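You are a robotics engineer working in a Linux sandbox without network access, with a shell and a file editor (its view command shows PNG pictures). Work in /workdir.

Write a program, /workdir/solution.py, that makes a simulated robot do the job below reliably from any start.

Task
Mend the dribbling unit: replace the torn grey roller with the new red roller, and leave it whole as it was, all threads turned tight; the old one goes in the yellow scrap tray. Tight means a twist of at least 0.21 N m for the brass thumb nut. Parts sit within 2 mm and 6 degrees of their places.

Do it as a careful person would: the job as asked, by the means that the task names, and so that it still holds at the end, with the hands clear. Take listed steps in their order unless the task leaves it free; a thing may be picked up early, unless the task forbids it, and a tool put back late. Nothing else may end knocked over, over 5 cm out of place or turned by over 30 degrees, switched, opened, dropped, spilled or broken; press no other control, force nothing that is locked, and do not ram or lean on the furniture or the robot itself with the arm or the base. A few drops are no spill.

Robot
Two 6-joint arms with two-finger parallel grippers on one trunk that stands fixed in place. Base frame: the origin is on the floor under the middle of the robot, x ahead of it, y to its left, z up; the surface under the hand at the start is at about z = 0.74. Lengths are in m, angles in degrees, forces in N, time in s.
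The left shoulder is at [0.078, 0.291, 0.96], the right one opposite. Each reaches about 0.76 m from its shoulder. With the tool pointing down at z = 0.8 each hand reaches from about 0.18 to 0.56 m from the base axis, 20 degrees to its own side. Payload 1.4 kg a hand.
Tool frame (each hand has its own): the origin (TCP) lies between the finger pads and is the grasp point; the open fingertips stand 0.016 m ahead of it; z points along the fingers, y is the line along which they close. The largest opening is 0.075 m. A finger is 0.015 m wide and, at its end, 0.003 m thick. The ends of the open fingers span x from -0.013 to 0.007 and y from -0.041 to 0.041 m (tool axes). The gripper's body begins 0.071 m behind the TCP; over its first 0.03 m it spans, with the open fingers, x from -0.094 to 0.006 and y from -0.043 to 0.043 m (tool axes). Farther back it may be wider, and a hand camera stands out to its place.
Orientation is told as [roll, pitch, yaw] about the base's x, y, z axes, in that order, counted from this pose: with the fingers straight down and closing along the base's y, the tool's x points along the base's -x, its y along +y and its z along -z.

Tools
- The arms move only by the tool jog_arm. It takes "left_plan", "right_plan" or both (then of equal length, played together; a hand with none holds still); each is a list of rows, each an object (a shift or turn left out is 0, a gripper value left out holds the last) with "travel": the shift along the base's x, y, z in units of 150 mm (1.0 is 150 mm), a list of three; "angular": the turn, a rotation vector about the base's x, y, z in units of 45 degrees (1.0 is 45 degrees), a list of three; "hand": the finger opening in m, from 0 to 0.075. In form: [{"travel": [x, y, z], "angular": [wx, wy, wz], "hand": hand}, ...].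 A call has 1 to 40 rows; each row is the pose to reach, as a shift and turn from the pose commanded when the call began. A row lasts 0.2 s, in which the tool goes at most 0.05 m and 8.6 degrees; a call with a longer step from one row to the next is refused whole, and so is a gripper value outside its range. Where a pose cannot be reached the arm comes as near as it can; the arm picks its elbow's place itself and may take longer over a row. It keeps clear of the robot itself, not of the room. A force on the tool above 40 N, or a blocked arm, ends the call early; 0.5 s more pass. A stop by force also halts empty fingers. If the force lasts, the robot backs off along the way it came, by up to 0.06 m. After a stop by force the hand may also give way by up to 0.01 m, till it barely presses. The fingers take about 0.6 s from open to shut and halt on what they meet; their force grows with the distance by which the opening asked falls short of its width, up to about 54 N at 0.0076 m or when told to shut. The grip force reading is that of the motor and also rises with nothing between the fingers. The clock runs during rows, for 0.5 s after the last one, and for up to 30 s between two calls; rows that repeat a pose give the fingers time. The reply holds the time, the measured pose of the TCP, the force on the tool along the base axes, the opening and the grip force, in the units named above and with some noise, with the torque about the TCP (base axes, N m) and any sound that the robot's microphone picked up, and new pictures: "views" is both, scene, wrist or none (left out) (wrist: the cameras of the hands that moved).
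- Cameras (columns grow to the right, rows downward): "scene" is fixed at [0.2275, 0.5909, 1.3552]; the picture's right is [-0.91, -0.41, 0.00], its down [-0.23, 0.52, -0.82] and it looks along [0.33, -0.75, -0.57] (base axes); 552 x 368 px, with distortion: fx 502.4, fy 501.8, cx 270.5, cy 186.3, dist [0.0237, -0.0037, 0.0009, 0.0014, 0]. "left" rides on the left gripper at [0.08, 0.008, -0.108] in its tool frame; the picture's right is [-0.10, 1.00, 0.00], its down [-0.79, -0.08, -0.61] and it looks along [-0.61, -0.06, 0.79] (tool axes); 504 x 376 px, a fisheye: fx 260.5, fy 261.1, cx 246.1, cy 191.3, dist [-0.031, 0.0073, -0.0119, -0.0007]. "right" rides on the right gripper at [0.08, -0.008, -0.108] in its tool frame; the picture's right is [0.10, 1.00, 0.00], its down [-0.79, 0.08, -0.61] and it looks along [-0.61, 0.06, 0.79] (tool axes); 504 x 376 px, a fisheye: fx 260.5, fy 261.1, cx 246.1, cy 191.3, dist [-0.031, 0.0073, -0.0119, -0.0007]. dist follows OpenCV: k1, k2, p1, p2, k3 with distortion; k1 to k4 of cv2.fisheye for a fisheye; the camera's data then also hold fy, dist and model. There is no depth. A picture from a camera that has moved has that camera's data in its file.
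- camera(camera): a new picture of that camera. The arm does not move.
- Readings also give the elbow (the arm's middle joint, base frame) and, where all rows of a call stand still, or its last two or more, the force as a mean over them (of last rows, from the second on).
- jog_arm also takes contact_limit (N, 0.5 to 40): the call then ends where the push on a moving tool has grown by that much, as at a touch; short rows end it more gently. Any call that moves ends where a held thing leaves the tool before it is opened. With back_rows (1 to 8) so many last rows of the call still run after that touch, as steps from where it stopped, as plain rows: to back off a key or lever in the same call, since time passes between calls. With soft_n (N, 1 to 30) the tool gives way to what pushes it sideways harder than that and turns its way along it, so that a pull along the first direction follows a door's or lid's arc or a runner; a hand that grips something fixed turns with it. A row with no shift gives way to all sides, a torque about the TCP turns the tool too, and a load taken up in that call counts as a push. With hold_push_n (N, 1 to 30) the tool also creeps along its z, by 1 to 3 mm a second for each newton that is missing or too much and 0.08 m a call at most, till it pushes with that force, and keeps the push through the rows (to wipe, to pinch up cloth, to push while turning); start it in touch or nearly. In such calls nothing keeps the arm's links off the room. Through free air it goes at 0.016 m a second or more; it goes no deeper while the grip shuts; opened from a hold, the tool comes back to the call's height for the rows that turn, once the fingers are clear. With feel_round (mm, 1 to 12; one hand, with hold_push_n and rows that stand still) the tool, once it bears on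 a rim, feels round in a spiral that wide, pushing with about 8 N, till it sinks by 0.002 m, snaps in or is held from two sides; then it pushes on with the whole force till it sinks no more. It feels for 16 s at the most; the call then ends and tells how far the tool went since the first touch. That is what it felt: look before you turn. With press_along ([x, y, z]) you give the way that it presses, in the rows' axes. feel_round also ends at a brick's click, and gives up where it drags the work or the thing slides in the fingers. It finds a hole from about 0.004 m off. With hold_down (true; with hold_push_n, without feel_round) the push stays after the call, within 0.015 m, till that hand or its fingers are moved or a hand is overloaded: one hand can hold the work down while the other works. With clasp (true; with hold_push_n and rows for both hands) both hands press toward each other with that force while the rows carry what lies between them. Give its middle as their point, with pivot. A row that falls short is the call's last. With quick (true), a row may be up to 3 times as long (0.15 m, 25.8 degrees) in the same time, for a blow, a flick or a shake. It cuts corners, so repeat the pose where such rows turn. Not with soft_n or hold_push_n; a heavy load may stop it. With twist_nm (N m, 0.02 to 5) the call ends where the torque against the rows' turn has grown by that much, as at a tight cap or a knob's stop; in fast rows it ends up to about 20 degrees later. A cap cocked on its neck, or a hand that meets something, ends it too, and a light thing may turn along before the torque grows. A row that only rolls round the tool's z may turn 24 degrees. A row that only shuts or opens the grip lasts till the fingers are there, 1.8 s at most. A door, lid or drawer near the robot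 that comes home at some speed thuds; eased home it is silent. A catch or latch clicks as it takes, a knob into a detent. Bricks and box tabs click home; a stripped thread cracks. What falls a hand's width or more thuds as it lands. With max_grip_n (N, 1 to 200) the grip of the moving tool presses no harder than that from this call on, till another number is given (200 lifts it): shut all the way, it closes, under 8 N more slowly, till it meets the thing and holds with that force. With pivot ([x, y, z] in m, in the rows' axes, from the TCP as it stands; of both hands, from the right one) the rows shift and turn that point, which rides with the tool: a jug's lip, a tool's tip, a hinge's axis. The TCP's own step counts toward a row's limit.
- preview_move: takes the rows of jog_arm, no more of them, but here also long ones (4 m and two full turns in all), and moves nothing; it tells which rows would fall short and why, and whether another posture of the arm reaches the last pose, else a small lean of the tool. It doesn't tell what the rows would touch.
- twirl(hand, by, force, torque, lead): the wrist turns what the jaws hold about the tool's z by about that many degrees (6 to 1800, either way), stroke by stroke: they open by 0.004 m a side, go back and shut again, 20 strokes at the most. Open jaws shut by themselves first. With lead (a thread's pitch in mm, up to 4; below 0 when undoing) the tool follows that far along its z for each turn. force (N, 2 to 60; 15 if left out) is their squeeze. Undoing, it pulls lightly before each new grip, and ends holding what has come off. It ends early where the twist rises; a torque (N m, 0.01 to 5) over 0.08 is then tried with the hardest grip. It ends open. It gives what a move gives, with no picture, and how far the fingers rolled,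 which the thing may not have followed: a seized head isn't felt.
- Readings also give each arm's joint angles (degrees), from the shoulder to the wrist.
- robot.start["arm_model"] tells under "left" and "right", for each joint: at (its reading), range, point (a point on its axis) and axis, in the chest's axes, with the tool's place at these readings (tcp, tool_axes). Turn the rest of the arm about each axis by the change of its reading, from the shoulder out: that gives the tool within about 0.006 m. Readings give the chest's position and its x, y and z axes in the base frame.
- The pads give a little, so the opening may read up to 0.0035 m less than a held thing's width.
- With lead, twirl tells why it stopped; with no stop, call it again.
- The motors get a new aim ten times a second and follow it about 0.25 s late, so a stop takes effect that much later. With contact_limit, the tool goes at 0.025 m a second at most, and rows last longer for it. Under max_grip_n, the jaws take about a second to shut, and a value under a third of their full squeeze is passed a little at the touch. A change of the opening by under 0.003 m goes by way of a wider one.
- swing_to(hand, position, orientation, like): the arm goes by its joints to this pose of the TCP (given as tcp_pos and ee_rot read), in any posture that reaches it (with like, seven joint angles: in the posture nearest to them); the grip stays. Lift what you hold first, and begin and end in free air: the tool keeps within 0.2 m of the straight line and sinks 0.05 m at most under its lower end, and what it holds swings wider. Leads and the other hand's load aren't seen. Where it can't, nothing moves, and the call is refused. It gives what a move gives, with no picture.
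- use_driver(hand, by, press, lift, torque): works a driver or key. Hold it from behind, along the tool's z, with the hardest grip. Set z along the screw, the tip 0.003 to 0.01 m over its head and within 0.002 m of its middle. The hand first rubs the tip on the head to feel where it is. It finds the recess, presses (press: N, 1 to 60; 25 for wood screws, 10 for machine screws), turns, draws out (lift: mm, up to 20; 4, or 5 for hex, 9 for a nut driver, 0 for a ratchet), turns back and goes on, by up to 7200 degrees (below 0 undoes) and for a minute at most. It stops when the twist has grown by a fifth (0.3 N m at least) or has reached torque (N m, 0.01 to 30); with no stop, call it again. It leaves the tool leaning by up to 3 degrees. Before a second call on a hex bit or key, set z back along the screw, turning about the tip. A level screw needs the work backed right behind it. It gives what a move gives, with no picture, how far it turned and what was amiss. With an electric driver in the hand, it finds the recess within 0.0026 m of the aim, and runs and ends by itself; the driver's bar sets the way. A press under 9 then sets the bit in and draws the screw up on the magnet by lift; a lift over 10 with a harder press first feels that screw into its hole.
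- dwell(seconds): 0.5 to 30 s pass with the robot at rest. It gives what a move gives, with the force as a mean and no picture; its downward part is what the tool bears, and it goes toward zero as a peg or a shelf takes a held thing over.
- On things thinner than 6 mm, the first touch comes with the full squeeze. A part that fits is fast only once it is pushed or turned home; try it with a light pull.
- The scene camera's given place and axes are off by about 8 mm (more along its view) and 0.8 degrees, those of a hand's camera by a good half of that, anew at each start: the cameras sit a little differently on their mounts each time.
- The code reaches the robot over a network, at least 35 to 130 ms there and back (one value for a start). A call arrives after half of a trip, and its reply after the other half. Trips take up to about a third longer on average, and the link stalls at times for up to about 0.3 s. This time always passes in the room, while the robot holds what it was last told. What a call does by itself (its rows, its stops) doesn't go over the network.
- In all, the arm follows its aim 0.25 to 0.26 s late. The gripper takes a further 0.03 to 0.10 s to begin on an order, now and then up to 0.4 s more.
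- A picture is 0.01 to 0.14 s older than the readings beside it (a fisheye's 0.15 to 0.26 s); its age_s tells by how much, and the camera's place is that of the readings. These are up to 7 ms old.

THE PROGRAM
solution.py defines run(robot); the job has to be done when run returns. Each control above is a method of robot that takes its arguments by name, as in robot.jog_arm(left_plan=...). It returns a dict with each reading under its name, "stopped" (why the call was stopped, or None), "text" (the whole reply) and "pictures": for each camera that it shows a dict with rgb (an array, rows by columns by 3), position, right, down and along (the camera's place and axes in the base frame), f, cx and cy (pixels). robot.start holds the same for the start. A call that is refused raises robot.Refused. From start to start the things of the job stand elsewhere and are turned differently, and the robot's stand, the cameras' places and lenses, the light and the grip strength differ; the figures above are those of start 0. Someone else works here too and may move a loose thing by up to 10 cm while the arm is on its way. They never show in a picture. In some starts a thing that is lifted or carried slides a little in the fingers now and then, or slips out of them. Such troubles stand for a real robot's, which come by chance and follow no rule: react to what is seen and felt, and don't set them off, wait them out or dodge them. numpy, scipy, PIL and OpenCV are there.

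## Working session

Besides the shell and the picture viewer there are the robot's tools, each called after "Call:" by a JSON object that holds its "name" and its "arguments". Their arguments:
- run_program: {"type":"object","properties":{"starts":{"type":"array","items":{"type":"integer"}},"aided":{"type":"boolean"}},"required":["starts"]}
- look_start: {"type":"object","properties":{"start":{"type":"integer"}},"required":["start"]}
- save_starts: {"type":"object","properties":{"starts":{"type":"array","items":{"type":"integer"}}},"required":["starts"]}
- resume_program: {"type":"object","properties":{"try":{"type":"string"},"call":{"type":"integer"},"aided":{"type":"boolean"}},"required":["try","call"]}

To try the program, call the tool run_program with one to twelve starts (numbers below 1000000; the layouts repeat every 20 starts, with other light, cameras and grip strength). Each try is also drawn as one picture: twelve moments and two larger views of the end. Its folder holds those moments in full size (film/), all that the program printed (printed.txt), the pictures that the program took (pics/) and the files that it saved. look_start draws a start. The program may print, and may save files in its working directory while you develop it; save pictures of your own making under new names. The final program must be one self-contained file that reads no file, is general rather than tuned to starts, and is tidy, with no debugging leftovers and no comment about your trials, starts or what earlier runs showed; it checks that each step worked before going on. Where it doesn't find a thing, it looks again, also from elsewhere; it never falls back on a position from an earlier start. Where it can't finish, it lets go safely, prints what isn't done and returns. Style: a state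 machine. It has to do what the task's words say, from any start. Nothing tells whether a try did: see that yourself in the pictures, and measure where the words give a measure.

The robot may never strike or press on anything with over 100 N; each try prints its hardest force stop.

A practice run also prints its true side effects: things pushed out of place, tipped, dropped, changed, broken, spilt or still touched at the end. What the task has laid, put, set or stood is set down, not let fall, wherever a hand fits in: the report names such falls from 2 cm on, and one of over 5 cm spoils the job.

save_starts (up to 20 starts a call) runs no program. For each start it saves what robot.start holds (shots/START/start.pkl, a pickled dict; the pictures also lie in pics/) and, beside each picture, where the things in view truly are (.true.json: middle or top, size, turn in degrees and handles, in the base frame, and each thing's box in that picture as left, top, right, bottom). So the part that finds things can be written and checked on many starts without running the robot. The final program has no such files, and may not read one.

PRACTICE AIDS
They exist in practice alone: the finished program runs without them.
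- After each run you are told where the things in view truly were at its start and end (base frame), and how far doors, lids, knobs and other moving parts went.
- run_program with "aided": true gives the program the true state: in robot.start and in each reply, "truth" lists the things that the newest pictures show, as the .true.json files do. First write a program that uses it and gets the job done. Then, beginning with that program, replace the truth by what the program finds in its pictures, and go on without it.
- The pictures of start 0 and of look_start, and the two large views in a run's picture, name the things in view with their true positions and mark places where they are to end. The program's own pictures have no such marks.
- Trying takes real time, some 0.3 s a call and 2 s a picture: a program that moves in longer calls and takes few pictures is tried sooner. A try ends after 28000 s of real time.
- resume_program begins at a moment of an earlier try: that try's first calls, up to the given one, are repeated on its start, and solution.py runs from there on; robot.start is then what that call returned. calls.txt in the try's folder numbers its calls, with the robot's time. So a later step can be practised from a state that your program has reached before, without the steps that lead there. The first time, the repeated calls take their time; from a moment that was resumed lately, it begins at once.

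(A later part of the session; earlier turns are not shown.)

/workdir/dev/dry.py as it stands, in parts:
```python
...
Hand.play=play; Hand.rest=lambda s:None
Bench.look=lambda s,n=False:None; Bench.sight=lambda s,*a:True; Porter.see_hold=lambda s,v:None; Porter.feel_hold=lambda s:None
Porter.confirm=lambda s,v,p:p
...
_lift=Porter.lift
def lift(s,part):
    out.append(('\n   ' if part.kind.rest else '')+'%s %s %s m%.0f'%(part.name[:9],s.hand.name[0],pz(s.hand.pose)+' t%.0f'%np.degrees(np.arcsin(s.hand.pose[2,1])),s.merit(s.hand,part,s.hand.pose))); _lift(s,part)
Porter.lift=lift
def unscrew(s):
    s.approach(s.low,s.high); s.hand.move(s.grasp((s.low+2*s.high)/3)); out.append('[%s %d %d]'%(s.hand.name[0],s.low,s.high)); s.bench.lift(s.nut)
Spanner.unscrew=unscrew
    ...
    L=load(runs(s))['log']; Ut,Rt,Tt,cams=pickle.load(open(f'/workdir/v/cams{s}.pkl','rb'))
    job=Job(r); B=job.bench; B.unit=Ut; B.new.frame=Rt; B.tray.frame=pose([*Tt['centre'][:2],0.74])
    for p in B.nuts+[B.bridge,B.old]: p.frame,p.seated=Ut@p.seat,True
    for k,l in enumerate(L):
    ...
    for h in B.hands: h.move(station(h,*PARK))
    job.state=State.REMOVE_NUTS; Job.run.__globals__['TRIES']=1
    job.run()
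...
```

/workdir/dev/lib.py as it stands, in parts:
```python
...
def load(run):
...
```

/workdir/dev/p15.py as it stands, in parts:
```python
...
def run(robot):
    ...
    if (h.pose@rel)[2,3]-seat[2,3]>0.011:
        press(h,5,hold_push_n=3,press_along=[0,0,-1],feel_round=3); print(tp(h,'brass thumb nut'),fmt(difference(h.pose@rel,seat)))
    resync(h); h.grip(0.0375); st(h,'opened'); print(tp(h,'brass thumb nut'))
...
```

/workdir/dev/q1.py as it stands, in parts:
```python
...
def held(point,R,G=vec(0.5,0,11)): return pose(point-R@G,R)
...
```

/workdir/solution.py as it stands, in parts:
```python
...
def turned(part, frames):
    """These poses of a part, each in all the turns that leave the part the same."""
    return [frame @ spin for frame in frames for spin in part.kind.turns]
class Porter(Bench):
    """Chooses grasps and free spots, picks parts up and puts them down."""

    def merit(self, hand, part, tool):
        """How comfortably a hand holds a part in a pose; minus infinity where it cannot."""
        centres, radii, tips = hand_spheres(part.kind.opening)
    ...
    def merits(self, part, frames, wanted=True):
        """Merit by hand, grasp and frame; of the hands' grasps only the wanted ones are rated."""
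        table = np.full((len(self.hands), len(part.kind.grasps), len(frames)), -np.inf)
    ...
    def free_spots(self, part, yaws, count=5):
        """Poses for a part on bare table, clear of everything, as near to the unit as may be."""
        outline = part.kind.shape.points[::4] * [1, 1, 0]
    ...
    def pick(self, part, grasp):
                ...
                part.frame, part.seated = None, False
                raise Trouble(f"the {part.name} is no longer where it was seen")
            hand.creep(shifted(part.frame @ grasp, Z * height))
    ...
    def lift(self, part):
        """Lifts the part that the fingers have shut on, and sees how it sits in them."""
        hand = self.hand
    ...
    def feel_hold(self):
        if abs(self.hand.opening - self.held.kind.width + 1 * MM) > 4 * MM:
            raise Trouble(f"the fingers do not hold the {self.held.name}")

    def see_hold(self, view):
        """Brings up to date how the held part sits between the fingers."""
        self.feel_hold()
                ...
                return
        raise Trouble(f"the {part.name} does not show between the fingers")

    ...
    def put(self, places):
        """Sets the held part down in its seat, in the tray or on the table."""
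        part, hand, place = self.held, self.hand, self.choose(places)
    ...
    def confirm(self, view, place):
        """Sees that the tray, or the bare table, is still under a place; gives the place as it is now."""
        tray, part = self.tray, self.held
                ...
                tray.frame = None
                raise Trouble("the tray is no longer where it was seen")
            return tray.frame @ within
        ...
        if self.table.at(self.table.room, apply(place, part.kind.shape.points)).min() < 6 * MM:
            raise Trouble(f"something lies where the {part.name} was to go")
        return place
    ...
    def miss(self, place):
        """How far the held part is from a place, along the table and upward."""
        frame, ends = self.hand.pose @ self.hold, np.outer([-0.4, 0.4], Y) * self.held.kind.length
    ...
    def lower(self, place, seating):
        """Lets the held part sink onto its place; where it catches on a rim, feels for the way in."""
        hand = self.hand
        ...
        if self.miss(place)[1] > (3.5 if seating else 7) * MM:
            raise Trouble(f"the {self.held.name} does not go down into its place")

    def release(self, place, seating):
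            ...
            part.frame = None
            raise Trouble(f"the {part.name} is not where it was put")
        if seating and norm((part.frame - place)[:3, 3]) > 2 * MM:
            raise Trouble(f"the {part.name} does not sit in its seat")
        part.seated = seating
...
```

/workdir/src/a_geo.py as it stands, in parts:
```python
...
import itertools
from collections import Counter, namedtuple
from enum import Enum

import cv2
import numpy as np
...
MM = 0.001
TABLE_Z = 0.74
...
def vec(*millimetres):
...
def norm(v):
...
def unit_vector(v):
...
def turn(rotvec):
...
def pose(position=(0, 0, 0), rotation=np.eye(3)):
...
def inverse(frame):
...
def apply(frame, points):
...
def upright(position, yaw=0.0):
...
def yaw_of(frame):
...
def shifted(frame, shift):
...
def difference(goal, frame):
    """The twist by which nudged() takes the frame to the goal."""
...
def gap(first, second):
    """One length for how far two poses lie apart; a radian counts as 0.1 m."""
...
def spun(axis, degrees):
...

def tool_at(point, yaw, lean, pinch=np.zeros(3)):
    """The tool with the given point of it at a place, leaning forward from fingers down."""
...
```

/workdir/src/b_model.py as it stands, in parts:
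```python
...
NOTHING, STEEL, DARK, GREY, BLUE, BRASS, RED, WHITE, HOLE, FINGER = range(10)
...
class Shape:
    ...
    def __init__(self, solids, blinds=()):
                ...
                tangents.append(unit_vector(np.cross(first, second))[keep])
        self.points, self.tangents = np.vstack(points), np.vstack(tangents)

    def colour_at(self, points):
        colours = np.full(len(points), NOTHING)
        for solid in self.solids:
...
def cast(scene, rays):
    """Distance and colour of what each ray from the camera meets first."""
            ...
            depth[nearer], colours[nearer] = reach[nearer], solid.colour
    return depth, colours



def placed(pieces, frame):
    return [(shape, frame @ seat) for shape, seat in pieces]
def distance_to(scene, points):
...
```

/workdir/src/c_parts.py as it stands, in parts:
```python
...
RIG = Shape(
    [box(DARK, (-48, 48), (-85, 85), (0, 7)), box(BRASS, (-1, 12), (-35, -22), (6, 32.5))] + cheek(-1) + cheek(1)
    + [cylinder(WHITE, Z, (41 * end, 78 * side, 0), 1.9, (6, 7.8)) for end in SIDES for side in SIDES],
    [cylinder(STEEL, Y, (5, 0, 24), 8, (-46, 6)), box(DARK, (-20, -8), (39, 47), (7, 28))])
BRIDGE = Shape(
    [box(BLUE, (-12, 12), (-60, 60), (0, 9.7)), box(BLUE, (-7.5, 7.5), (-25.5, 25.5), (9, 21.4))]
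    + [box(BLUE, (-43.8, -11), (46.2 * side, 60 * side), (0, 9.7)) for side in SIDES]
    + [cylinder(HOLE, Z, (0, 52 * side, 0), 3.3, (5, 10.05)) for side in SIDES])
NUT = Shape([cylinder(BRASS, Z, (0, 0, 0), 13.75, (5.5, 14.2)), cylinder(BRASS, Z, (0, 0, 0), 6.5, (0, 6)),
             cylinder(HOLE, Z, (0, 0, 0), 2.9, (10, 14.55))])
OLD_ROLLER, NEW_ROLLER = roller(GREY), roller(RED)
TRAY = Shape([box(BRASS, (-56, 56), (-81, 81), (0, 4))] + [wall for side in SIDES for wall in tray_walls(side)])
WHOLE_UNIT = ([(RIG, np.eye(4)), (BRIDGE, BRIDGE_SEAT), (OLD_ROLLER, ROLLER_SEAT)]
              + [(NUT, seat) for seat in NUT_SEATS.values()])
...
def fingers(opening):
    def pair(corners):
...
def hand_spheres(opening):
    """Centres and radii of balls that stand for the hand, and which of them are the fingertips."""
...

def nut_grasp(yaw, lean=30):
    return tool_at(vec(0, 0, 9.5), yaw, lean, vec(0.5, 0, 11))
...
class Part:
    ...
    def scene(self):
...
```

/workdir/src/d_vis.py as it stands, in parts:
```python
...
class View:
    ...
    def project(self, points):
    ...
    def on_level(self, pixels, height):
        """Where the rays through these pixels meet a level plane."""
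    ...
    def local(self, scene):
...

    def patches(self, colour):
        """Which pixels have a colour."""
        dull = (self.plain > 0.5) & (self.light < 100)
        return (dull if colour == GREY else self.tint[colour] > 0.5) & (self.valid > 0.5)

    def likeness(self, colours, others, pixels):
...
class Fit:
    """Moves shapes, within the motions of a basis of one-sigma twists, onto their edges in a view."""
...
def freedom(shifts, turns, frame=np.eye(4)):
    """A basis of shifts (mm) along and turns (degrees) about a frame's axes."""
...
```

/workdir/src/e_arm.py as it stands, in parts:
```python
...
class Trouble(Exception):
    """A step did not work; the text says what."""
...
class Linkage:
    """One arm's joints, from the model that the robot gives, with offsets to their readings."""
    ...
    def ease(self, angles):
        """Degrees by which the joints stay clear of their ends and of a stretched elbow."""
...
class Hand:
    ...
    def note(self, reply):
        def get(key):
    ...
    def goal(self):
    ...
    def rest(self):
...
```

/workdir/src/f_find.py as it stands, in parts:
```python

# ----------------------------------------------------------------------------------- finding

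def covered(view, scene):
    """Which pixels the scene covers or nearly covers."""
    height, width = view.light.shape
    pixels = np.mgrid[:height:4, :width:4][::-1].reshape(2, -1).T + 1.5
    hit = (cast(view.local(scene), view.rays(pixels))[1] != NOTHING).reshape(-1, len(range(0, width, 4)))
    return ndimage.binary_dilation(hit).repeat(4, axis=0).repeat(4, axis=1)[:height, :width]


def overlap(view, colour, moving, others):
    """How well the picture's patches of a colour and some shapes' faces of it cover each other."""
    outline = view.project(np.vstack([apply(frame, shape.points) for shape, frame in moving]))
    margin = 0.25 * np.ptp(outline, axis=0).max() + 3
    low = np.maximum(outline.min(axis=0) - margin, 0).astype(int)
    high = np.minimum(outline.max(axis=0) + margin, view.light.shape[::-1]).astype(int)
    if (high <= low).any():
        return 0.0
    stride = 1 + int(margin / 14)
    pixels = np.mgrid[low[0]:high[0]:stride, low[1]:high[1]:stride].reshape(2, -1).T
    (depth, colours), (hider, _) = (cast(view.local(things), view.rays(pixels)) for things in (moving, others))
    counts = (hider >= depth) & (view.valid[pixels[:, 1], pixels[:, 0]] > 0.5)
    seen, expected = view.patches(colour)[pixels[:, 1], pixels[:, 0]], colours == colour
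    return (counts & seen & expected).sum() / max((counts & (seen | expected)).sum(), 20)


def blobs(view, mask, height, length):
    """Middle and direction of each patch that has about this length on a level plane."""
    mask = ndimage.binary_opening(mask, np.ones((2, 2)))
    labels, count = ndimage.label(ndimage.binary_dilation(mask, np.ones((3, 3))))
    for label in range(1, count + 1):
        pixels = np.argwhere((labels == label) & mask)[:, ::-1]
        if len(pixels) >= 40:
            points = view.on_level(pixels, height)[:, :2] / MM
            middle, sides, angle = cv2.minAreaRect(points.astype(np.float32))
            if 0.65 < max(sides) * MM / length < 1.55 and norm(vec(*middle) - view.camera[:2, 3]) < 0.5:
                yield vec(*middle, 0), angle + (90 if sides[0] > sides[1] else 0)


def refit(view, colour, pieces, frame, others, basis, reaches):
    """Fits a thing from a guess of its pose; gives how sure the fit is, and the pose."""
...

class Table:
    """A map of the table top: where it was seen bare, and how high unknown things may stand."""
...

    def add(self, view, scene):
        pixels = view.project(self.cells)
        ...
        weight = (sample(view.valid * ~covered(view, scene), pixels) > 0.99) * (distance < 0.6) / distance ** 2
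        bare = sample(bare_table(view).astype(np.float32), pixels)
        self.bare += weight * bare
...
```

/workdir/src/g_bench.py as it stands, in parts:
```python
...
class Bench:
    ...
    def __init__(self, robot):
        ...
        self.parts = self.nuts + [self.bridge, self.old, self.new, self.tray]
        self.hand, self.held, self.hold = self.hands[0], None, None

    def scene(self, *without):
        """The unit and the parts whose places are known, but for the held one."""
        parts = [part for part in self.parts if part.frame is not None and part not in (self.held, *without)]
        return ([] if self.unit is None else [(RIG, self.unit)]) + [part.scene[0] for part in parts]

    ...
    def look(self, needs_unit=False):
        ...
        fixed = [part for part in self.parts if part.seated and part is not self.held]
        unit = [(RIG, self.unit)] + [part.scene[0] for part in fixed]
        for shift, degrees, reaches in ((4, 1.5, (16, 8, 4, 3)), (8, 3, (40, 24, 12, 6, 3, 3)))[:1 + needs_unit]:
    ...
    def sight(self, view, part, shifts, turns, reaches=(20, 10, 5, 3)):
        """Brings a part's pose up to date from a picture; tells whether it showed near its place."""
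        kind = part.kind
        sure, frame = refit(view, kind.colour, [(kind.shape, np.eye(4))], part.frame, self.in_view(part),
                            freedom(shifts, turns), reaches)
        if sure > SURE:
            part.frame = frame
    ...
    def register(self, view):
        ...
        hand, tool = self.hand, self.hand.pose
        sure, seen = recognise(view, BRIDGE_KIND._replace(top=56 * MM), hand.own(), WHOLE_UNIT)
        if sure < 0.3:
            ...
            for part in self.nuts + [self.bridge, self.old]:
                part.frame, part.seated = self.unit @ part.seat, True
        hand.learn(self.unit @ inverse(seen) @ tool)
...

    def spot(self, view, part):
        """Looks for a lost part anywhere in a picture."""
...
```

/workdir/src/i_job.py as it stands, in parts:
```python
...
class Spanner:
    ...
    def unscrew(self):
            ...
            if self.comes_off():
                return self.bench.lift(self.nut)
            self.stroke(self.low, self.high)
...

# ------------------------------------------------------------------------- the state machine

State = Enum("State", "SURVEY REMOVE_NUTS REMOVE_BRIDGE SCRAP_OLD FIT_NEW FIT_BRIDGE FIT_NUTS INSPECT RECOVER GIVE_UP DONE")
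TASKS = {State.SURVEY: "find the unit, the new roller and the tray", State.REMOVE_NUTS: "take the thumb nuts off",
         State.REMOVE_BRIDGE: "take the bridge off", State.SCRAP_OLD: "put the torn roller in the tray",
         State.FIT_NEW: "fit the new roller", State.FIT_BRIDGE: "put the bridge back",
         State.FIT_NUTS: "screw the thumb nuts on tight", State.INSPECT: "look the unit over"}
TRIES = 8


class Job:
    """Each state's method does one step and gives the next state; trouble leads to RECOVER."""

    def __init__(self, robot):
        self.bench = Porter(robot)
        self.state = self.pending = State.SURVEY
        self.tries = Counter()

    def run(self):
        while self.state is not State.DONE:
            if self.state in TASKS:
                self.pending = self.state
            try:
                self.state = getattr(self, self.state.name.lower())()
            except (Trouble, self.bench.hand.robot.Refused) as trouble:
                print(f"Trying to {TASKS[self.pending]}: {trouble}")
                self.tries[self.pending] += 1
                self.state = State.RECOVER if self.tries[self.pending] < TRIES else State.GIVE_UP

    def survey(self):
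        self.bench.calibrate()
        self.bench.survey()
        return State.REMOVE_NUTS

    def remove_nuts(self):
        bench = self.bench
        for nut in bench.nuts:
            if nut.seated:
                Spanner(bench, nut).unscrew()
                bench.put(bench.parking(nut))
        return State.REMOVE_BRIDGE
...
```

View /workdir/v/a.png

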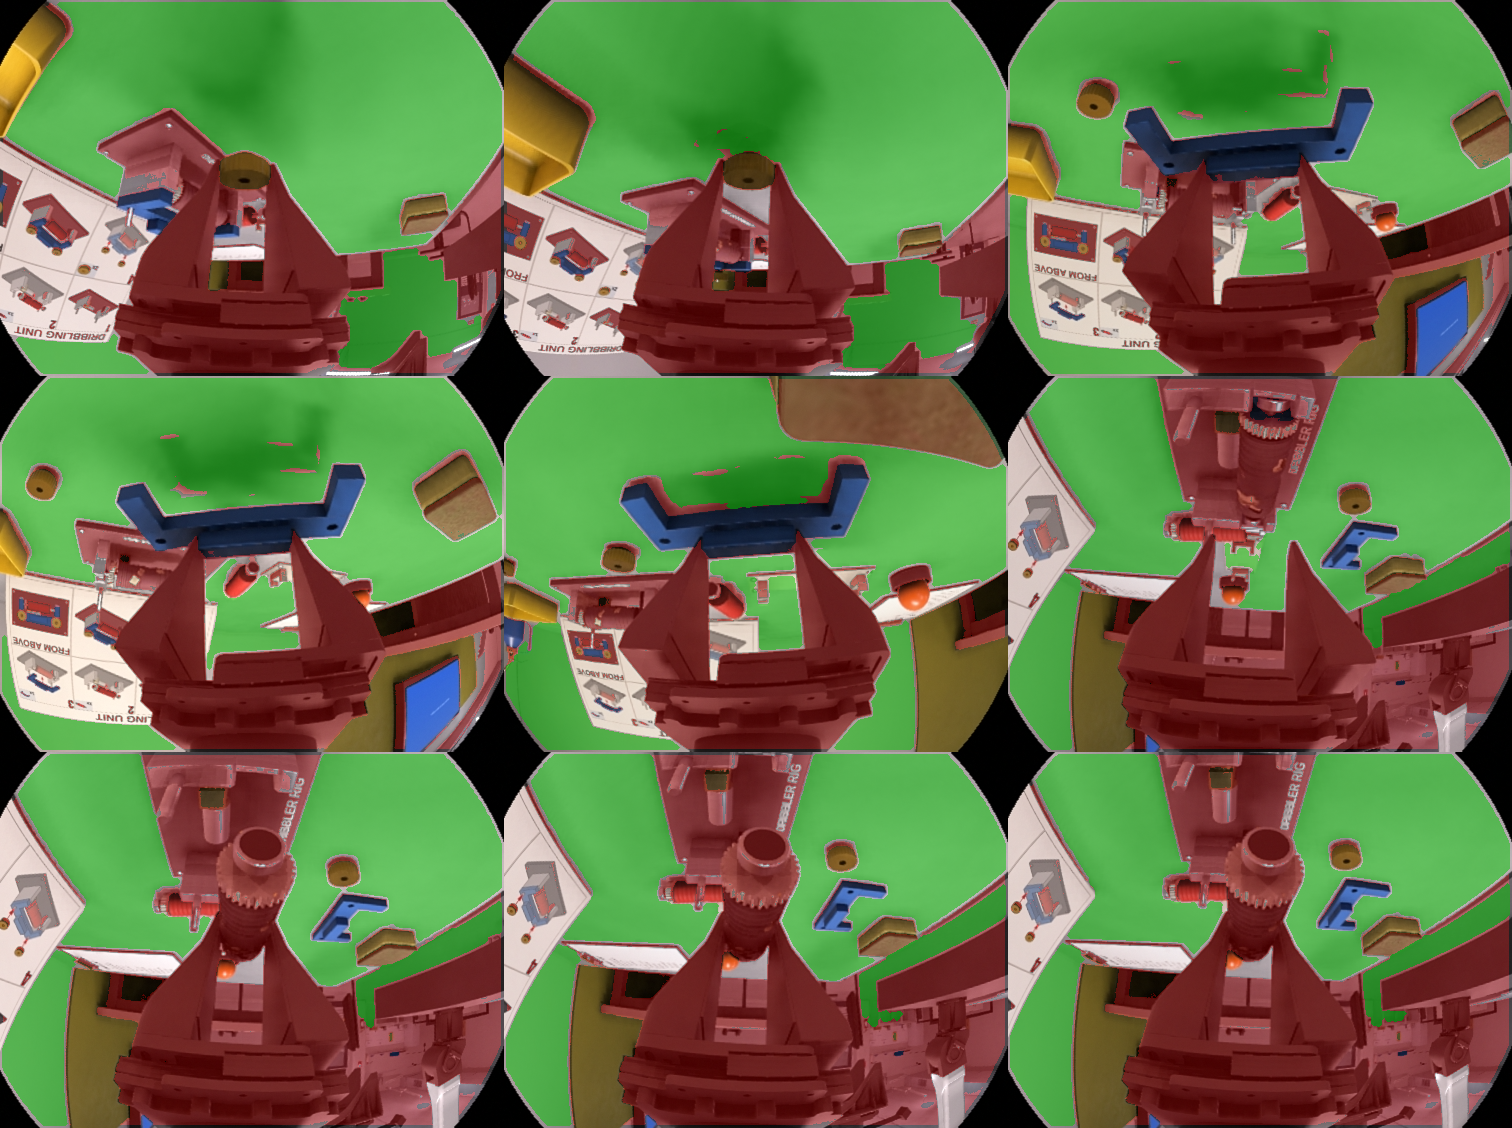

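```bash
cd /workdir && cp -r src src_old2 && python3 - <<'E'
def sub(path, old, new):
    s=open(path).read(); assert s.count(old)==1,(path,old,s.count(old)); open(path,'w').write(s.replace(old,new))
# geometry
sub('src/a_geo.py','''def tool_at(point''','''def tilt_of(frame):
    return float(np.degrees(np.arccos(np.clip(frame[2, 2], -1, 1))))


def tool_at(point''')
sub('src/b_model.py','''    return depth, colours



def placed''','''    return depth, colours


def placed''')
sub('src/b_model.py','''        self.points, self.tangents = np.vstack(points), np.vstack(tangents)

    def colour_at''','''        self.points, self.tangents = np.vstack(points), np.vstack(tangents)
        self.middle = (self.points.min(axis=0) + self.points.max(axis=0)) / 2

    def colour_at''')
# parts
s=open('src/c_parts.py').read()
s=s[:s.index('def nut_grasp')]+'''def nut_grasp(yaw, lean=30, shallow=0):
    return tool_at(vec(0, 0, 9.5), yaw, lean, vec(0.5, 0, 11 + shallow))


def bridge_grasp(yaw, lean):
    return tool_at(vec(0, 0, 18.5), yaw, lean, vec(0.5, 0, 11))


def roller_grasp(yaw, lean, along, shallow=0):
    return tool_at(vec(0, along, 0), yaw, lean, vec(0.5, 0, 8.5 + shallow))


def attitudes(pitches, rolls):
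    return [spun(Z, yaw) @ spun(X, pitch) @ spun(Y, roll) for yaw in range(0, 360, 20) for pitch in pitches for roll in rolls]


@dataclass(frozen=True, eq=False)
class Kind:
    """What a kind of thing looks like and how it is handled."""
    shape: Shape
    colour: int
    length: float            # of its coloured patch, seen from above
    top: float               # height of that patch when it lies on the table
    rest: float = 0.0        # height of its frame when it lies on the table
    width: float = 0.0       # between the pads
    opening: float = 0.0     # of the fingers as they come at it
    hovers: tuple = ()       # heights over its seat at which the hand stops to look
    grasps: tuple = ()       # poses of the tool on it, each with its drawback
    rescues: tuple = ()      # more of them, for when it has fallen
    turns: tuple = ()        # turns that leave it the same
    axis: tuple = None       # about which it is round
    tumbles: tuple = ()      # attitudes in which to look for it when it has fallen
    stands: tuple = ()       # groups of rolls at which it can be set down, the best first


ALL_STANDS = [(0,), (-9, 9), (-90, 90, -81, 81, -99, 99), (180, -171, 171)]
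NUT_KIND = Kind(
    NUT, BRASS, 30 * MM, 11 * MM, width=27.5 * MM, opening=42 * MM, hovers=vec(29, 20, 13),
    grasps=[(nut_grasp(0, lean), cost) for lean, cost in ((30, 0), (15, 4))],
    rescues=[(nut_grasp(0, lean, shallow), shallow) for lean in range(0, 360, 9) for shallow in (0, 4)],
    turns=[spun(Z, degrees) for degrees in range(0, 360, 30)], axis=Z,
    tumbles=attitudes([0], range(0, 181, 30)), stands=ALL_STANDS)
BRIDGE_KIND = Kind(
    BRIDGE, BLUE, 120 * MM, 10 * MM, width=51 * MM, opening=70 * MM, hovers=vec(45, 36, 29),
    grasps=[(bridge_grasp(yaw, lean), cost) for yaw in (0, 180) for lean, cost in ((30, 0), (18, 3), (0, 6))],
    rescues=[(bridge_grasp(yaw, lean), 0) for yaw in (0, 180) for lean in range(-108, 109, 9)],
    turns=[np.eye(4)], tumbles=attitudes([0, -25, 25], [0, -30, 30, -60, 60, -90, 90, 180]), stands=ALL_STANDS[:3])
OLD_KIND = Kind(
    OLD_ROLLER, GREY, 72 * MM, 15 * MM, 13 * MM, width=25.4 * MM, opening=42 * MM, hovers=vec(45, 30, 20),
    grasps=[(roller_grasp(yaw, *style), cost) for yaw in (-90, 90) for cost, *style in
            ((0, 25, 16), (1, 33, 16), (2, 14, 16), (4, 2, 16), (6, -15, 16), (3, 25, -16), (5, 35, -22),
             (5, 20, 18, 3), (6, 20, -18, 3))],
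    rescues=[(roller_grasp(yaw, lean, along, shallow), shallow) for yaw in (-90, 90) for lean in range(-30, 46, 15)
             for along in (-26, 0, 26) for shallow in (0, 4)],
    turns=[spun(Y, degrees) for degrees in (0, -17, 17)], axis=Y,
    tumbles=attitudes([0, -20, 20, -40, 40], [0]), stands=ALL_STANDS[:1])
NEW_KIND = replace(OLD_KIND, shape=NEW_ROLLER, colour=RED)
TRAY_KIND = Kind(TRAY, BRASS, 180 * MM, 20 * MM)
UNIT_KIND = replace(BRIDGE_KIND, top=56 * MM)


class Part:
    """A loose thing: where it is or was last known to be, and whether that is its seat in the unit."""

    def __init__(self, name, kind, seat=None):
        self.name, self.kind, self.seat = name, kind, seat
        self.frame, self.lost, self.seated, self.tight = None, True, False, False

    def lose(self):
        self.lost, self.seated, self.tight = True, False, False

    def lies_at(self, frame):
        """Takes a pose found by sight; a round part is spun so that it is gripped from the sides."""
        if self.kind.axis is not None and tilt_of(frame) > 1:
            axis, up = self.kind.axis, frame[2, :3]
            first = np.roll(axis, 1)
            frame = frame @ pose(rotation=turn(axis * np.arctan2(up @ np.cross(axis, first), up @ first)))
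        self.frame, self.lost = frame, False

    @property
    def on_table(self):
        heights = apply(self.frame, self.kind.shape.points)[:, 2] - TABLE_Z
        return heights.min() < 5 * MM and heights.max() < 35 * MM
'''
open('src/c_parts.py','w').write(s)
sub('src/a_geo.py','from collections import Counter, namedtuple\n','from collections import Counter\nfrom dataclasses import dataclass, replace\n')
sub('src/a_geo.py','from enum import Enum\n','from enum import Enum\nfrom functools import cached_property\n')
# view
sub('src/d_vis.py','''    def patches(self, colour):
        """Which pixels have a colour."""
        dull = (self.plain > 0.5) & (self.light < 100)
        return (dull if colour == GREY else self.tint[colour] > 0.5) & (self.valid > 0.5)
''','''    def bare_table(self, shaded=False):
        """Which pixels show the plain top of the table; where it is shaded, faint things pass for table too."""
        shade = cv2.GaussianBlur(np.log(self.light + 15), (0, 0), 1.2)
        slope = np.hypot(*(cv2.Sobel(shade, cv2.CV_32F, dx, 1 - dx, scale=0.125) for dx in (1, 0)))
        chroma = np.ptp(cv2.blur(self.rgb, (3, 3)), axis=2) / (self.light + 15)
        steepest, darkest = (0.055, 25) if shaded else (0.018, 60)
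        even = (slope < steepest) & (chroma < 0.25) & (self.plain > 0.7) & (self.light > darkest) & (self.valid > 0.5)
        labels, count = ndimage.label(ndimage.binary_erosion(even, np.ones((3, 3))))
        index = np.arange(1, count + 1)
        areas, levels = ndimage.sum(even, labels, index), np.array(ndimage.median(self.light, labels, index))
        table = index[(areas > 2500) & (levels > 70) & (levels < 1.2 * levels[np.argmax(areas)])] if count else []
        return ndimage.binary_dilation(np.isin(labels, table), iterations=2)

    @cached_property
    def dull(self):
        return (self.plain > 0.5) & (self.light < 100) & ~self.bare_table(shaded=True)

    def coloured(self, colour):
        """Which pixels have a colour."""
        return (self.dull if colour == GREY else self.tint[colour] > 0.5) & (self.valid > 0.5)
''')
s=open('src/f_find.py').read()
s='''

# ----------------------------------------------------------------------------------- finding

def alike(colour):
    """The colours of the models that the picture does not tell from this one."""
    return (STEEL, DARK, GREY, WHITE, HOLE, FINGER) if colour == GREY else (colour,)


def covered(view, scene, colours=range(STEEL, FINGER + 1)):
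    """Which pixels the scene's faces of some colours cover or nearly cover."""
    height, width = view.light.shape
    pixels = np.mgrid[:height:4, :width:4][::-1].reshape(2, -1).T + 1.5
    hit = np.isin(cast(view.local(scene), view.rays(pixels))[1], colours).reshape(-1, len(range(0, width, 4)))
    return ndimage.binary_dilation(hit).repeat(4, axis=0).repeat(4, axis=1)[:height, :width]


def window(view, pixels, share):
    """A grid over some pixels and a margin round them."""
    size = np.ptp(pixels, axis=0).max()
    low = np.maximum(pixels.min(axis=0) - share * size - 3, 0).astype(int)
    high = np.maximum(np.minimum(pixels.max(axis=0) + share * size + 3, view.light.shape[::-1]).astype(int), low)
    stride = 1 + int(size * (1 + 2 * share) / 70)
    return np.mgrid[low[0]:high[0]:stride, low[1]:high[1]:stride].reshape(2, -1).T


def overlap(view, colour, moving, others):
    """How well the picture's patches of a colour and some shapes' faces of it cover each other."""
    pixels = window(view, view.project(np.vstack([apply(frame, shape.points) for shape, frame in moving])), 0.25)
    (depth, colours), (hider, behind) = (cast(view.local(things), view.rays(pixels)) for things in (moving, others))
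    seen, expected = view.coloured(colour)[pixels[:, 1], pixels[:, 0]], colours == colour
    excused = ~expected & (np.isin(behind, alike(colour)) | (colour == GREY))
    counts = (hider >= depth) & ~excused & (view.valid[pixels[:, 1], pixels[:, 0]] > 0.5)
    return (counts & seen & expected).sum() / max((counts & (seen | expected)).sum(), 20)


def patches(view, colour, others):
    """The pixels of each patch of a colour that the known things do not account for."""
    mask = ndimage.binary_opening(view.coloured(colour) & ~covered(view, others, alike(colour)), np.ones((2, 2)))
    labels, count = ndimage.label(ndimage.binary_dilation(mask, np.ones((3, 3))))
    groups = [np.argwhere((labels == label) & mask)[:, ::-1] for label in range(1, count + 1)]
    return [pixels for pixels in groups if len(pixels) >= 40]


def refit(view, colour, pieces, frame, others, basis, reaches):
    """Fits a thing from a guess of its pose; gives how sure the fit is, and the pose."""
    fit = Fit(view, placed(pieces, frame), others, basis, apply(frame, pieces[0][0].middle), reaches)
    frame = fit.motion @ frame
    return fit.match * overlap(view, colour, placed(pieces, frame), others), frame


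def alone(kind):
    return [(kind.shape, np.eye(4))]


def surest(fits):
    return max(fits, key=lambda pair: pair[0], default=(0.0, None))


def recognise(view, kind, others, pieces=None):
    """Finds a thing that stands on the table from the patches of its colour; gives how sure, and its pose."""
    pieces, fits = pieces or alone(kind), []
    for pixels in patches(view, kind.colour, others):
        points = view.on_level(pixels, TABLE_Z + kind.top)[:, :2] / MM
        middle, sides, angle = cv2.minAreaRect(points.astype(np.float32))
        if 0.65 < max(sides) * MM / kind.length < 1.55 and norm(vec(*middle) - view.camera[:2, 3]) < 0.5:
            for half in (0, 180):
                guess = upright(vec(*middle, 0) + Z * (TABLE_Z + kind.rest), angle + half + 90 * (sides[0] > sides[1]))
                if overlap(view, kind.colour, placed(pieces, guess), others) > 0.3:
                    fits.append(refit(view, kind.colour, pieces, guess, others, freedom((8, 8, 6), (2, 2, 7)), (20, 10, 5, 3)))
    return surest(fits)


def clearance(shape, frame, scene):
    """How far a shape stays from the table and the scene; below zero where it reaches into them."""
    points = apply(frame, shape.points[::3])
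    return min(points[:, 2].min() - TABLE_Z, distance_to(scene, points).min())


def explanations(view, kind, pixels, others):
    """Poses, in any attitude, in which a thing would show as this patch and rest on something; the best first."""
    grid, eye = window(view, pixels, 0.4), view.camera[:3, 3]
    mask = np.zeros(view.light.shape, bool)
    mask[pixels[:, 1], pixels[:, 0]] = True
    seen, rays = mask[grid[:, 1], grid[:, 0]], view.rays(grid)
    toward, found = unit_vector(rays[seen].mean(axis=0)), []
    reach = min(cast(view.local(others), toward[None])[0][0], norm(view.on_level(pixels.mean(axis=0), TABLE_Z) - eye))
    for attitude in kind.tumbles if seen.sum() > 10 and reach < 0.55 else ():
        middle, scale = toward * (reach - 12 * MM), 1.0
        for _ in range(3):
            frame = pose(apply(view.camera, middle)) @ attitude @ pose(-kind.shape.middle)
            shown = cast(view.local([(kind.shape, frame)]), rays)[1] == kind.colour
            scale = np.sqrt(shown.sum() / seen.sum())
            if not 0.4 < scale < 2:
                break
            middle = unit_vector(unit_vector(middle) + toward - unit_vector(rays[shown].mean(axis=0))) * norm(middle) * scale
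        else:
            worth, away = (shown & seen).sum() / (shown | seen).sum(), abs(clearance(kind.shape, frame, others))
            found.append((worth - max(away / reach - 0.04, 0) * 2, frame))
    return sorted((pair for pair in found if pair[0] > 0.5), key=lambda pair: -pair[0])


def distinct(kind, guesses, count):
    """The first few of some rated poses that differ from each other."""
    def features(frame):
        return frame[:3, :3] if kind.axis is None else frame[:3, :3] @ kind.axis
    chosen = []
    for _, frame in guesses:
        if len(chosen) < count and all(norm(features(frame) - features(other)) > 0.45
                                       or norm((frame - other)[:3, 3]) > 0.03 for other in chosen):
            chosen.append(frame)
    return chosen


def settled(shape, frame, scene):
    """The pose in which a shape that sinks straight down meets the table or the scene."""
    while clearance(shape, frame, scene) > 1 * MM:
        frame = shifted(frame, -Z * clearance(shape, frame, scene))
    return frame


'''+s[s.index('class Table:'):]
s=s.replace("def add(self, view, scene):","def add(self, view, scene, shaded=False):").replace("bare_table(view).astype","view.bare_table(shaded).astype")
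open('src/f_find.py','w').write(s)
E
cd dev; export OMP_NUM_THREADS=1 OPENBLAS_NUM_THREADS=1; cat > t4.py <<'E'
exec(open('lib.py').read().replace('[a-y]_','[a-f]_'))
import time
def pz(T): return '(%.0f %.0f %.0f ax %s)'%(*(apply(T,NUT.middle)*1000),T[:3,2].round(2))
D=load('022_start7'); L=D['log']
for l in L[12:20]:
    v=l['view']; U=l['unit']
    others=[(RIG,U)]+[(k.shape,f) for k,f in zip((NUT_KIND,NUT_KIND,BRIDGE_KIND,OLD_KIND,NEW_KIND,TRAY_KIND),l['frames']) if f is not None]+[(fingers(l['opening']),l['tool'])]
    t0=time.time(); P=patches(v,BRASS,others)
    G=sorted([g for p in P for g in explanations(v,NUT_KIND,p,others)],key=lambda p:-p[0])
    print(l['call'],[len(p) for p in P],'%.1fs'%(time.time()-t0),['%.2f'%g[0] for g in G[:4]])
    for f in distinct(NUT_KIND,G,6):
        t0=time.time(); s,T=refit(v,BRASS,alone(NUT_KIND),f,others,freedom((6,6,6),(12,12,12)),(14,7,4,3,3))
        print('    ',pz(f),'%.2f'%s,pz(T),'clr %.1f'%(clearance(NUT,T,others[:-1])*1000),'%.1fs'%(time.time()-t0))
E
python3 t4.py
```

```text
115 [1061, 115, 116, 42, 121, 63] 3.2s ['0.86', '0.86', '0.85', '0.85']
     (542 77 806 ax [-0.47 -0.17 -0.87]) 0.43 (541 77 807 ax [-0.19 -0.05 -0.98]) clr -1.7 0.5s
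     (552 76 789 ax [0.94 0.34 0.  ]) 0.57 (540 77 800 ax [1.   0.03 0.02]) clr 0.1 0.4s
     (939 -65 733 ax [-0.66 -0.56  0.5 ]) 0.55 (938 -66 733 ax [-0.73 -0.51  0.45]) clr -19.9 0.3s
     (909 -56 745 ax [ 0.17 -0.98  0.  ]) 0.51 (908 -57 745 ax [ 0.23 -0.97 -0.06]) clr -9.2 0.2s
     (559 77 788 ax [ 0.  0. -1.]) 0.19 (558 81 788 ax [-0.01 -0.05 -1.  ]) clr -4.2 0.3s
     (930 -62 738 ax [-0.77 -0.64  0.  ]) 0.56 (929 -63 738 ax [-0.8  -0.6   0.08]) clr -15.9 0.2s
118 [399, 2451, 189, 10705, 44, 68] 3.9s ['0.90', '0.90', '0.90', '0.90']
     (599 33 746 ax [-0.09 -0.49 -0.87]) 0.00 (599 33 746 ax [-0.09 -0.49 -0.87]) clr -6.8 0.1s
     (598 33 743 ax [ 0.5  -0.87  0.  ]) 0.00 (598 33 743 ax [ 0.5  -0.87  0.  ]) clr -11.0 0.1s
     (608 24 736 ax [ 0.5   0.   -0.87]) 0.00 (608 24 736 ax [ 0.5   0.   -0.87]) clr -17.1 0.1s
     (600 32 745 ax [-0.94  0.34  0.  ]) 0.00 (600 32 745 ax [-0.94  0.34  0.  ]) clr -8.8 0.1s
     (599 30 741 ax [ 0.94 -0.34  0.  ]) 0.00 (599 30 741 ax [ 0.94 -0.34  0.  ]) clr -12.9 0.1s
     (591 38 755 ax [ 0.  0. -1.]) 0.00 (591 38 755 ax [ 0.  0. -1.]) clr 0.2 0.1s
121 [258, 70, 66, 63] 2.3s ['0.78', '0.77', '0.77', '0.77']
     (549 76 798 ax [-0.87  0.   -0.5 ]) 0.39 (548 77 798 ax [-1.   -0.04 -0.09]) clr -3.3 0.3s
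     (556 76 791 ax [-0.5   0.   -0.87]) 0.11 (558 77 793 ax [-0.62 -0.01 -0.79]) clr -5.3 0.2s
     (590 74 750 ax [1. 0. 0.]) 0.00 (590 74 750 ax [1. 0. 0.]) clr -3.8 0.1s
     (595 74 750 ax [ 0.  0. -1.]) 0.00 (595 74 750 ax [ 0.  0. -1.]) clr -3.0 0.1s
     (573 74 774 ax [-0.25  0.43 -0.87]) 0.00 (575 72 777 ax [-0.24  0.44 -0.86]) clr 0.7 0.2s
     (590 74 755 ax [-1.  0.  0.]) 0.00 (590 74 755 ax [-1.  0.  0.]) clr -2.8 0.0s
124 [255, 220, 1792, 170, 5199] 4.0s ['0.91', '0.91', '0.91', '0.91']
     (610 56 742 ax [ 0.47 -0.17 -0.87]) 0.00 (610 56 742 ax [ 0.47 -0.17 -0.87]) clr -10.8 0.0s
     (608 55 741 ax [ 0.81  0.3  -0.5 ]) 0.00 (608 55 741 ax [ 0.81  0.3  -0.5 ]) clr -14.0 0.0s
     (606 57 743 ax [-0.38  0.32  0.87]) 0.00 (606 57 743 ax [-0.38  0.32  0.87]) clr -6.6 0.0s
     (606 59 745 ax [ 0.43 -0.75 -0.5 ]) 0.00 (606 59 745 ax [ 0.43 -0.75 -0.5 ]) clr -10.6 0.0s
     (605 57 745 ax [ 0.81 -0.3  -0.5 ]) 0.00 (605 57 745 ax [ 0.81 -0.3  -0.5 ]) clr -10.9 0.0s
     (590 64 758 ax [-0.66 -0.56  0.5 ]) 0.00 (588 64 757 ax [-0.67 -0.54  0.51]) clr -2.9 0.1s
127 [177, 171, 198, 53, 52, 46] 2.3s ['0.86', '0.85', '0.83', '0.82']
     (572 77 776 ax [-0.38 -0.32 -0.87]) 0.22 (571 77 775 ax [-0.36 -0.33 -0.87]) clr 0.8 0.2s
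     (557 77 790 ax [-0.81 -0.3  -0.5 ]) 0.16 (560 79 793 ax [-0.89 -0.22 -0.39]) clr -4.8 0.3s
     (599 76 751 ax [-0.09 -0.49 -0.87]) 0.00 (599 76 751 ax [-0.09 -0.49 -0.87]) clr -3.5 0.1s
     (609 75 742 ax [ 0.  0. -1.]) 0.00 (609 75 742 ax [ 0.  0. -1.]) clr -5.7 0.1s
     (589 75 756 ax [0.09 0.49 0.87]) 0.22 (587 75 753 ax [0.05 0.51 0.86]) clr -3.1 0.2s
     (595 74 751 ax [0.77 0.64 0.  ]) 0.00 (595 74 751 ax [0.77 0.64 0.  ]) clr -3.2 0.1s
130 [456, 143, 3725, 182, 48, 8866] 5.4s ['0.93', '0.92', '0.92', '0.91']
     (576 44 772 ax [-0.43 -0.75 -0.5 ]) 0.00 (576 44 772 ax [-0.43 -0.75 -0.5 ]) clr -5.6 0.1s
     (596 23 755 ax [-0.15 -0.85 -0.5 ]) 0.00 (596 23 755 ax [-0.15 -0.85 -0.5 ]) clr -2.2 0.1s
     (600 14 747 ax [ 0.94 -0.34  0.  ]) 0.00 (600 14 747 ax [ 0.94 -0.34  0.  ]) clr -6.3 0.1s
     (600 13 749 ax [ 0.87  0.   -0.5 ]) 0.00 (600 13 749 ax [ 0.87  0.   -0.5 ]) clr -6.6 0.1s
     (608 7 744 ax [ 0.38 -0.32 -0.87]) 0.00 (608 7 744 ax [ 0.38 -0.32 -0.87]) clr -8.8 0.1s
     (605 11 744 ax [ 0.5  -0.87  0.  ]) 0.00 (605 11 744 ax [ 0.5  -0.87  0.  ]) clr -9.9 0.1s
133 [380, 394, 377, 7414, 76, 62, 91] 3.8s ['0.82', '0.81', '0.80', '0.80']
     (554 71 793 ax [-0.47 -0.17 -0.87]) 0.33 (553 72 794 ax [-0.21 -0.37 -0.9 ]) clr -4.7 0.4s
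     (575 59 771 ax [ 0.  0. -1.]) 0.00 (575 59 771 ax [ 0.  0. -1.]) clr -4.7 0.1s
     (549 73 798 ax [-0.81  0.3  -0.5 ]) 0.29 (550 73 798 ax [-0.95  0.15 -0.27]) clr -4.4 0.4s
     (574 59 766 ax [ 0.94 -0.34  0.  ]) 0.22 (572 58 764 ax [ 0.94 -0.33 -0.  ]) clr -5.4 0.3s
     (544 76 803 ax [-0.38  0.32 -0.87]) 0.28 (544 75 804 ax [-0.2   0.26 -0.94]) clr -3.1 0.4s
     (555 69 786 ax [0.38 0.32 0.87]) 0.33 (554 69 785 ax [0.29 0.37 0.88]) clr -4.8 0.3s
136 [529, 165, 177, 1358] 3.3s ['0.78', '0.74', '0.73', '0.72']
     (291 54 971 ax [0.5  0.   0.87]) 0.00 (291 54 971 ax [0.5  0.   0.87]) clr 185.7 0.1s
     (291 54 974 ax [-0.38  0.32 -0.87]) 0.00 (291 54 974 ax [-0.38  0.32 -0.87]) clr 184.7 0.1s
     (300 50 968 ax [-0.47 -0.17 -0.87]) 0.00 (300 50 968 ax [-0.47 -0.17 -0.87]) clr 179.0 0.1s
     (307 45 962 ax [-0.87  0.   -0.5 ]) 0.00 (307 45 962 ax [-0.87  0.   -0.5 ]) clr 170.9 0.1s
     (291 55 971 ax [ 0.25 -0.43  0.87]) 0.00 (291 55 971 ax [ 0.25 -0.43  0.87]) clr 185.8 0.1s
     (298 48 965 ax [0.81 0.3  0.5 ]) 0.34 (295 44 965 ax [0.9  0.31 0.32]) clr 175.1 0.4s
```

```bash
cd /workdir && python3 - <<'E'
def sub(path, old, new):
    s=open(path).read(); assert s.count(old)==1,(path,old,s.count(old)); open(path,'w').write(s.replace(old,new))
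s=open('src/f_find.py').read()
a=s.index('def explanations'); b=s.index('def distinct')
s=s[:a]+'''def leads(view, kind, scene, others):
    """The patches that could be a thing, each with the point behind it on the table or the scene."""
    eye = view.camera[:3, 3]
    for pixels in patches(view, kind.colour, others):
        rays = view.rays(pixels)
        toward = unit_vector(rays.mean(axis=0))
        reach = min(cast(view.local(scene), toward[None])[0][0], norm(view.on_level(view.pixels(toward), TABLE_Z) - eye))
        if reach < 0.5 and 0.3 < 2 * reach * np.linalg.norm(rays - toward, axis=1).max() / kind.length < 1.9:
            yield pixels, apply(view.camera, toward * reach)


def explanations(view, kind, pixels, point, others):
    """Poses, in any attitude, in which a thing near a point would show as this patch; each with its worth."""
    grid, mask = window(view, pixels, 0.4), np.zeros(view.light.shape, bool)
    mask[pixels[:, 1], pixels[:, 0]] = True
    seen, rays = mask[grid[:, 1], grid[:, 0]], view.rays(grid)
    hider, start = cast(view.local(others), rays)[0], apply(inverse(view.camera), point)
    for attitude in kind.tumbles if seen.sum() > 10 else ():
        middle = start - 20 * MM * unit_vector(start)
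        for _ in range(3):
            frame = pose(apply(view.camera, middle)) @ attitude @ pose(-kind.shape.middle)
            depth, colours = cast(view.local([(kind.shape, frame)]), rays)
            shown = (colours == kind.colour) & (depth < hider + 2 * MM)
            scale = np.sqrt(shown.sum() / seen.sum())
            if not 0.4 < scale < 2:
                break
            direction = unit_vector(middle) + unit_vector(start) - unit_vector(rays[shown].mean(axis=0))
            middle = unit_vector(direction) * min(norm(middle) * scale ** 0.7, norm(start) + 8 * MM)
        else:
            away = abs(clearance(kind.shape, frame, others))
            yield (shown & seen).sum() / (shown | seen).sum() - 10 * max(away - 5 * MM, 0), frame


'''+s[b:]
s=s.replace('''    """The first few of some rated poses that differ from each other."""''','''    """The best few of some rated poses that differ from each other."""''').replace("for _, frame in guesses:","for _, frame in sorted(guesses, key=lambda pair: -pair[0]):")
open('src/f_find.py','w').write(s)

s=open('src/g_bench.py').read()
s=s.replace('''        parts = [part for part in self.parts if part.frame is not None and part not in (self.held, *without)]
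        return ([] if self.unit is None else [(RIG, self.unit)]) + [part.scene[0] for part in parts]''',
'''        parts = [part for part in self.parts if not part.lost and part not in (self.held, *without)]
        return ([] if self.unit is None else [(RIG, self.unit)]) + [(part.kind.shape, part.frame) for part in parts]''')
s=s.replace("unit = [(RIG, self.unit)] + [part.scene[0] for part in fixed]","unit = [(RIG, self.unit)] + [(part.kind.shape, part.frame) for part in fixed]")
s=s.replace('''        kind = part.kind
        sure, frame = refit(view, kind.colour, [(kind.shape, np.eye(4))], part.frame, self.in_view(part),
                            freedom(shifts, turns), reaches)
''','''        sure, frame = refit(view, part.kind.colour, alone(part.kind), part.frame, self.in_view(part),
                            freedom(shifts, turns), reaches)
''')
s=s.replace("recognise(view, BRIDGE_KIND._replace(top=56 * MM), hand.own(), WHOLE_UNIT)","recognise(view, UNIT_KIND, hand.own(), WHOLE_UNIT)")
s=s.replace("part.frame, part.seated = self.unit @ part.seat, True","part.frame, part.lost, part.seated = self.unit @ part.seat, False, True")
s=s[:s.index('    def spot(self')]+'''    def spot(self, view, part, to_beat=0.0):
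        """Looks for a part that stands on the table; tells what the sighting is worth, near ones most."""
        sure, frame = recognise(view, part.kind, self.in_view(part))
        if sure < SURE:
            return 0.0
        ray = frame[:3, 3] - view.camera[:3, 3]
        if sure / norm(ray) > to_beat:
            part.lies_at(upright(frame[:3, 3] + ray * (TABLE_Z + part.kind.rest - frame[2, 3]) / ray[2], yaw_of(frame)))
        return sure / norm(ray)

    def survey(self):
        """Finds the unit, the new roller and the tray, and maps the table around them."""
        views, best = [], {self.new: 0.0, self.tray: 0.0}
        for lookouts in (LOOKOUTS[:3], LOOKOUTS[3:]):
            for hand, lookout in itertools.product(self.hands, lookouts):
                self.use(hand)
                self.travel(station(hand, *lookout))
                view = hand.look()
                self.register(view)
                if hand.sightings:
                    views.append((view, hand.own()))
                    best = {part: max(worth, self.spot(view, part, worth)) for part, worth in best.items()}
            if all(hand.sightings for hand in self.hands) and all(best.values()):
                for view, fingers_then in views:
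                    self.table.add(view, self.scene() + fingers_then)
                return
        missing = [part.name for part in best if part.lost] if all(hand.sightings for hand in self.hands) else ["unit"]
        raise Trouble("not found: " + ", ".join(missing))

    def search(self, part):
        """Looks for a lost part from here, then from each hand's lookouts, and follows up what shows."""
        last, examined = settled(part.kind.shape, part.frame, self.scene())[:3, 3], []
        hands = sorted(self.hands, key=lambda hand: hand is not self.hand)
        for hand, lookout in [(self.hand, None), *itertools.product(hands, LOOKOUTS)]:
            if lookout:
                self.use(hand)
                self.travel(station(hand, *lookout), 0.075)
            view = self.look()
            if part is self.tray:
                if self.spot(view, part):
                    return
                continue
            points = [point for _, point in leads(view, part.kind, self.scene(), self.in_view())]
            points = [point for point in points if all(norm(point - other) > 0.025 for other in examined)]
            for point in sorted(points, key=lambda point: norm(point - last))[:2] + [last] * (lookout is None):
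                examined.append(point)
                if self.examine(part, point):
                    return
        raise Trouble(f"the {part.name} is nowhere to be seen")

    def viewpoints(self, point):
        """The hand, and two poses of it, to see a point from two sides; None if no hand gets there."""
        above, aim = np.r_[point[:2], max(point[2] + 0.085, TABLE_Z + 0.11)], point + 10 * MM * Z
        centres, radii, _ = hand_spheres(0.075)
        pairs = []
        for hand in self.hands:
            rated = {}
            for yaw in np.arange(-105, 106, 15) + self.random.uniform(-7, 7):
                tool = tool_at(above, yaw, 22)
                eye = (tool @ hand.mount)[:3, 3]
                hidden = cast(placed(self.scene(), pose(-eye)), unit_vector(aim - eye)[None])[0][0] < norm(aim - eye) - 12 * MM
                if self.clearances(apply(tool, centres), radii, [])[1].min() > 0:
                    rated[yaw] = min(hand.ease(tool), 25) * (0.3 if hidden else 1) * (1 if hand is self.hand else 0.7)
            pairs += [(min(rated[first], rated[second]), hand, [tool_at(above, first, 22), tool_at(above, second, 22)])
                      for first, second in itertools.combinations(rated, 2) if 55 < second - first < 80]
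        worth, hand, tools = max(pairs, key=lambda pair: pair[0], default=(0, None, None))
        return (hand, tools) if worth > 2 else None

    def examine(self, part, point):
        """Looks at a point closely from two sides, and finds a part near it however it lies."""
        kind, plan = part.kind, self.viewpoints(point)
        if plan is None:
            return False
        self.use(plan[0])
        sights, fits = [], []
        for tool in plan[1]:
            self.travel(tool, 0.075)
            sights.append((self.look(), self.in_view()))
        seeds = [settled(kind.shape, part.frame, self.scene()), self.unit @ part.seat]
        for (view, others), (second, second_others) in itertools.permutations(sights):
            guesses = [guess for pixels, near in leads(view, kind, self.scene(), others) if norm(near - point) < 0.1
                       for guess in explanations(view, kind, pixels, near, others)]
            for frame in distinct(kind, guesses, 7) + [seed for seed in seeds if norm(seed[:3, 3] - point) < 0.1]:
                sure, frame = refit(view, kind.colour, alone(kind), frame, others, freedom([7] * 3, [12] * 3), (24, 12, 6, 3, 3))
                if sure > SURE and clearance(kind.shape, frame, self.scene()) > -7 * MM:
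                    again, frame = refit(second, kind.colour, alone(kind), frame, second_others, freedom([2] * 3, [3] * 3), (8, 4, 3))
                    fits.append((np.sqrt(sure * again), frame))
        sure, frame = surest(fits)
        if sure > 0.33:
            part.lies_at(frame)
        return not part.lost
'''
s=s.replace("self.hand, self.held, self.hold = self.hands[0], None, None","self.hand, self.held, self.hold = self.hands[0], None, None\n        self.random = np.random.default_rng(0)")
open('src/g_bench.py','w').write(s)
E
cat > src/h_carry.py <<'E'


# ---------------------------------------------------------------------------------- carrying

def turned(part, frames):
    """These poses of a part, each in all the turns that leave the part the same."""
    return [frame @ spin for frame in frames for spin in part.kind.turns]


class Porter(Bench):
    """Chooses grasps and free spots, picks parts up and puts them down."""

    def merit(self, hand, part, tool):
        """How comfortably a hand holds a part in a pose; minus infinity where it cannot."""
        if tool[2, 2] > -0.65 or abs(tool[2, 1]) > 0.45:
            return -np.inf
        centres, radii, tips = hand_spheres(part.kind.opening)
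        known, unknown = (values / MM for values in self.clearances(apply(tool, centres), radii, self.scene(part)))
        margins = [5 * known[tips].min(), 1.5 * (known[~tips].min() - 3), 16]
        for height in (0, 1.5 * HOVER):
            if min(margins) > 0:
                margins.append(hand.ease(shifted(tool, Z * height)) - 4)
        if min(margins) <= 0:
            return -np.inf
        return min(margins) - 0.4 * np.clip(8 - unknown[~tips].min(), 0, 40) - 12 * abs(tool[2, 1])

    def merits(self, part, grasps, frames, wanted=True):
        """Merit by hand, grasp and frame; of the hands' grasps only the wanted ones are rated."""
        table = np.full((len(self.hands), len(grasps), len(frames)), -np.inf)
        for hand, index in np.argwhere(np.broadcast_to(wanted, table.shape[:2])):
            grasp, cost = grasps[index]
            table[hand, index] = [self.merit(self.hands[hand], part, frame @ grasp) - cost for frame in frames]
        return table

    def parking(self, part, rolls=(0,)):
        """Poses for a part on bare table, clear of everything, as near to the unit as may be."""
        shape, scene = part.kind.shape, self.scene(part)
        grid = np.array([(x, y, 0) for x in np.arange(-0.2, 0.13, 0.015) for y in np.arange(-0.3, 0.31, 0.015)])
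        grid = self.unit[:3, 3] + grid[np.argsort(np.linalg.norm(grid + 0.05 * X, axis=1))]
        flat = max(np.abs(rolls)) < 45
        yaws = range(0, 360, 30)
        if flat and part in self.nuts + [self.bridge]:
            yaws = (0, -30, 30) if rolls == (0,) else yaws
        spots = []
        for yaw in yaws:
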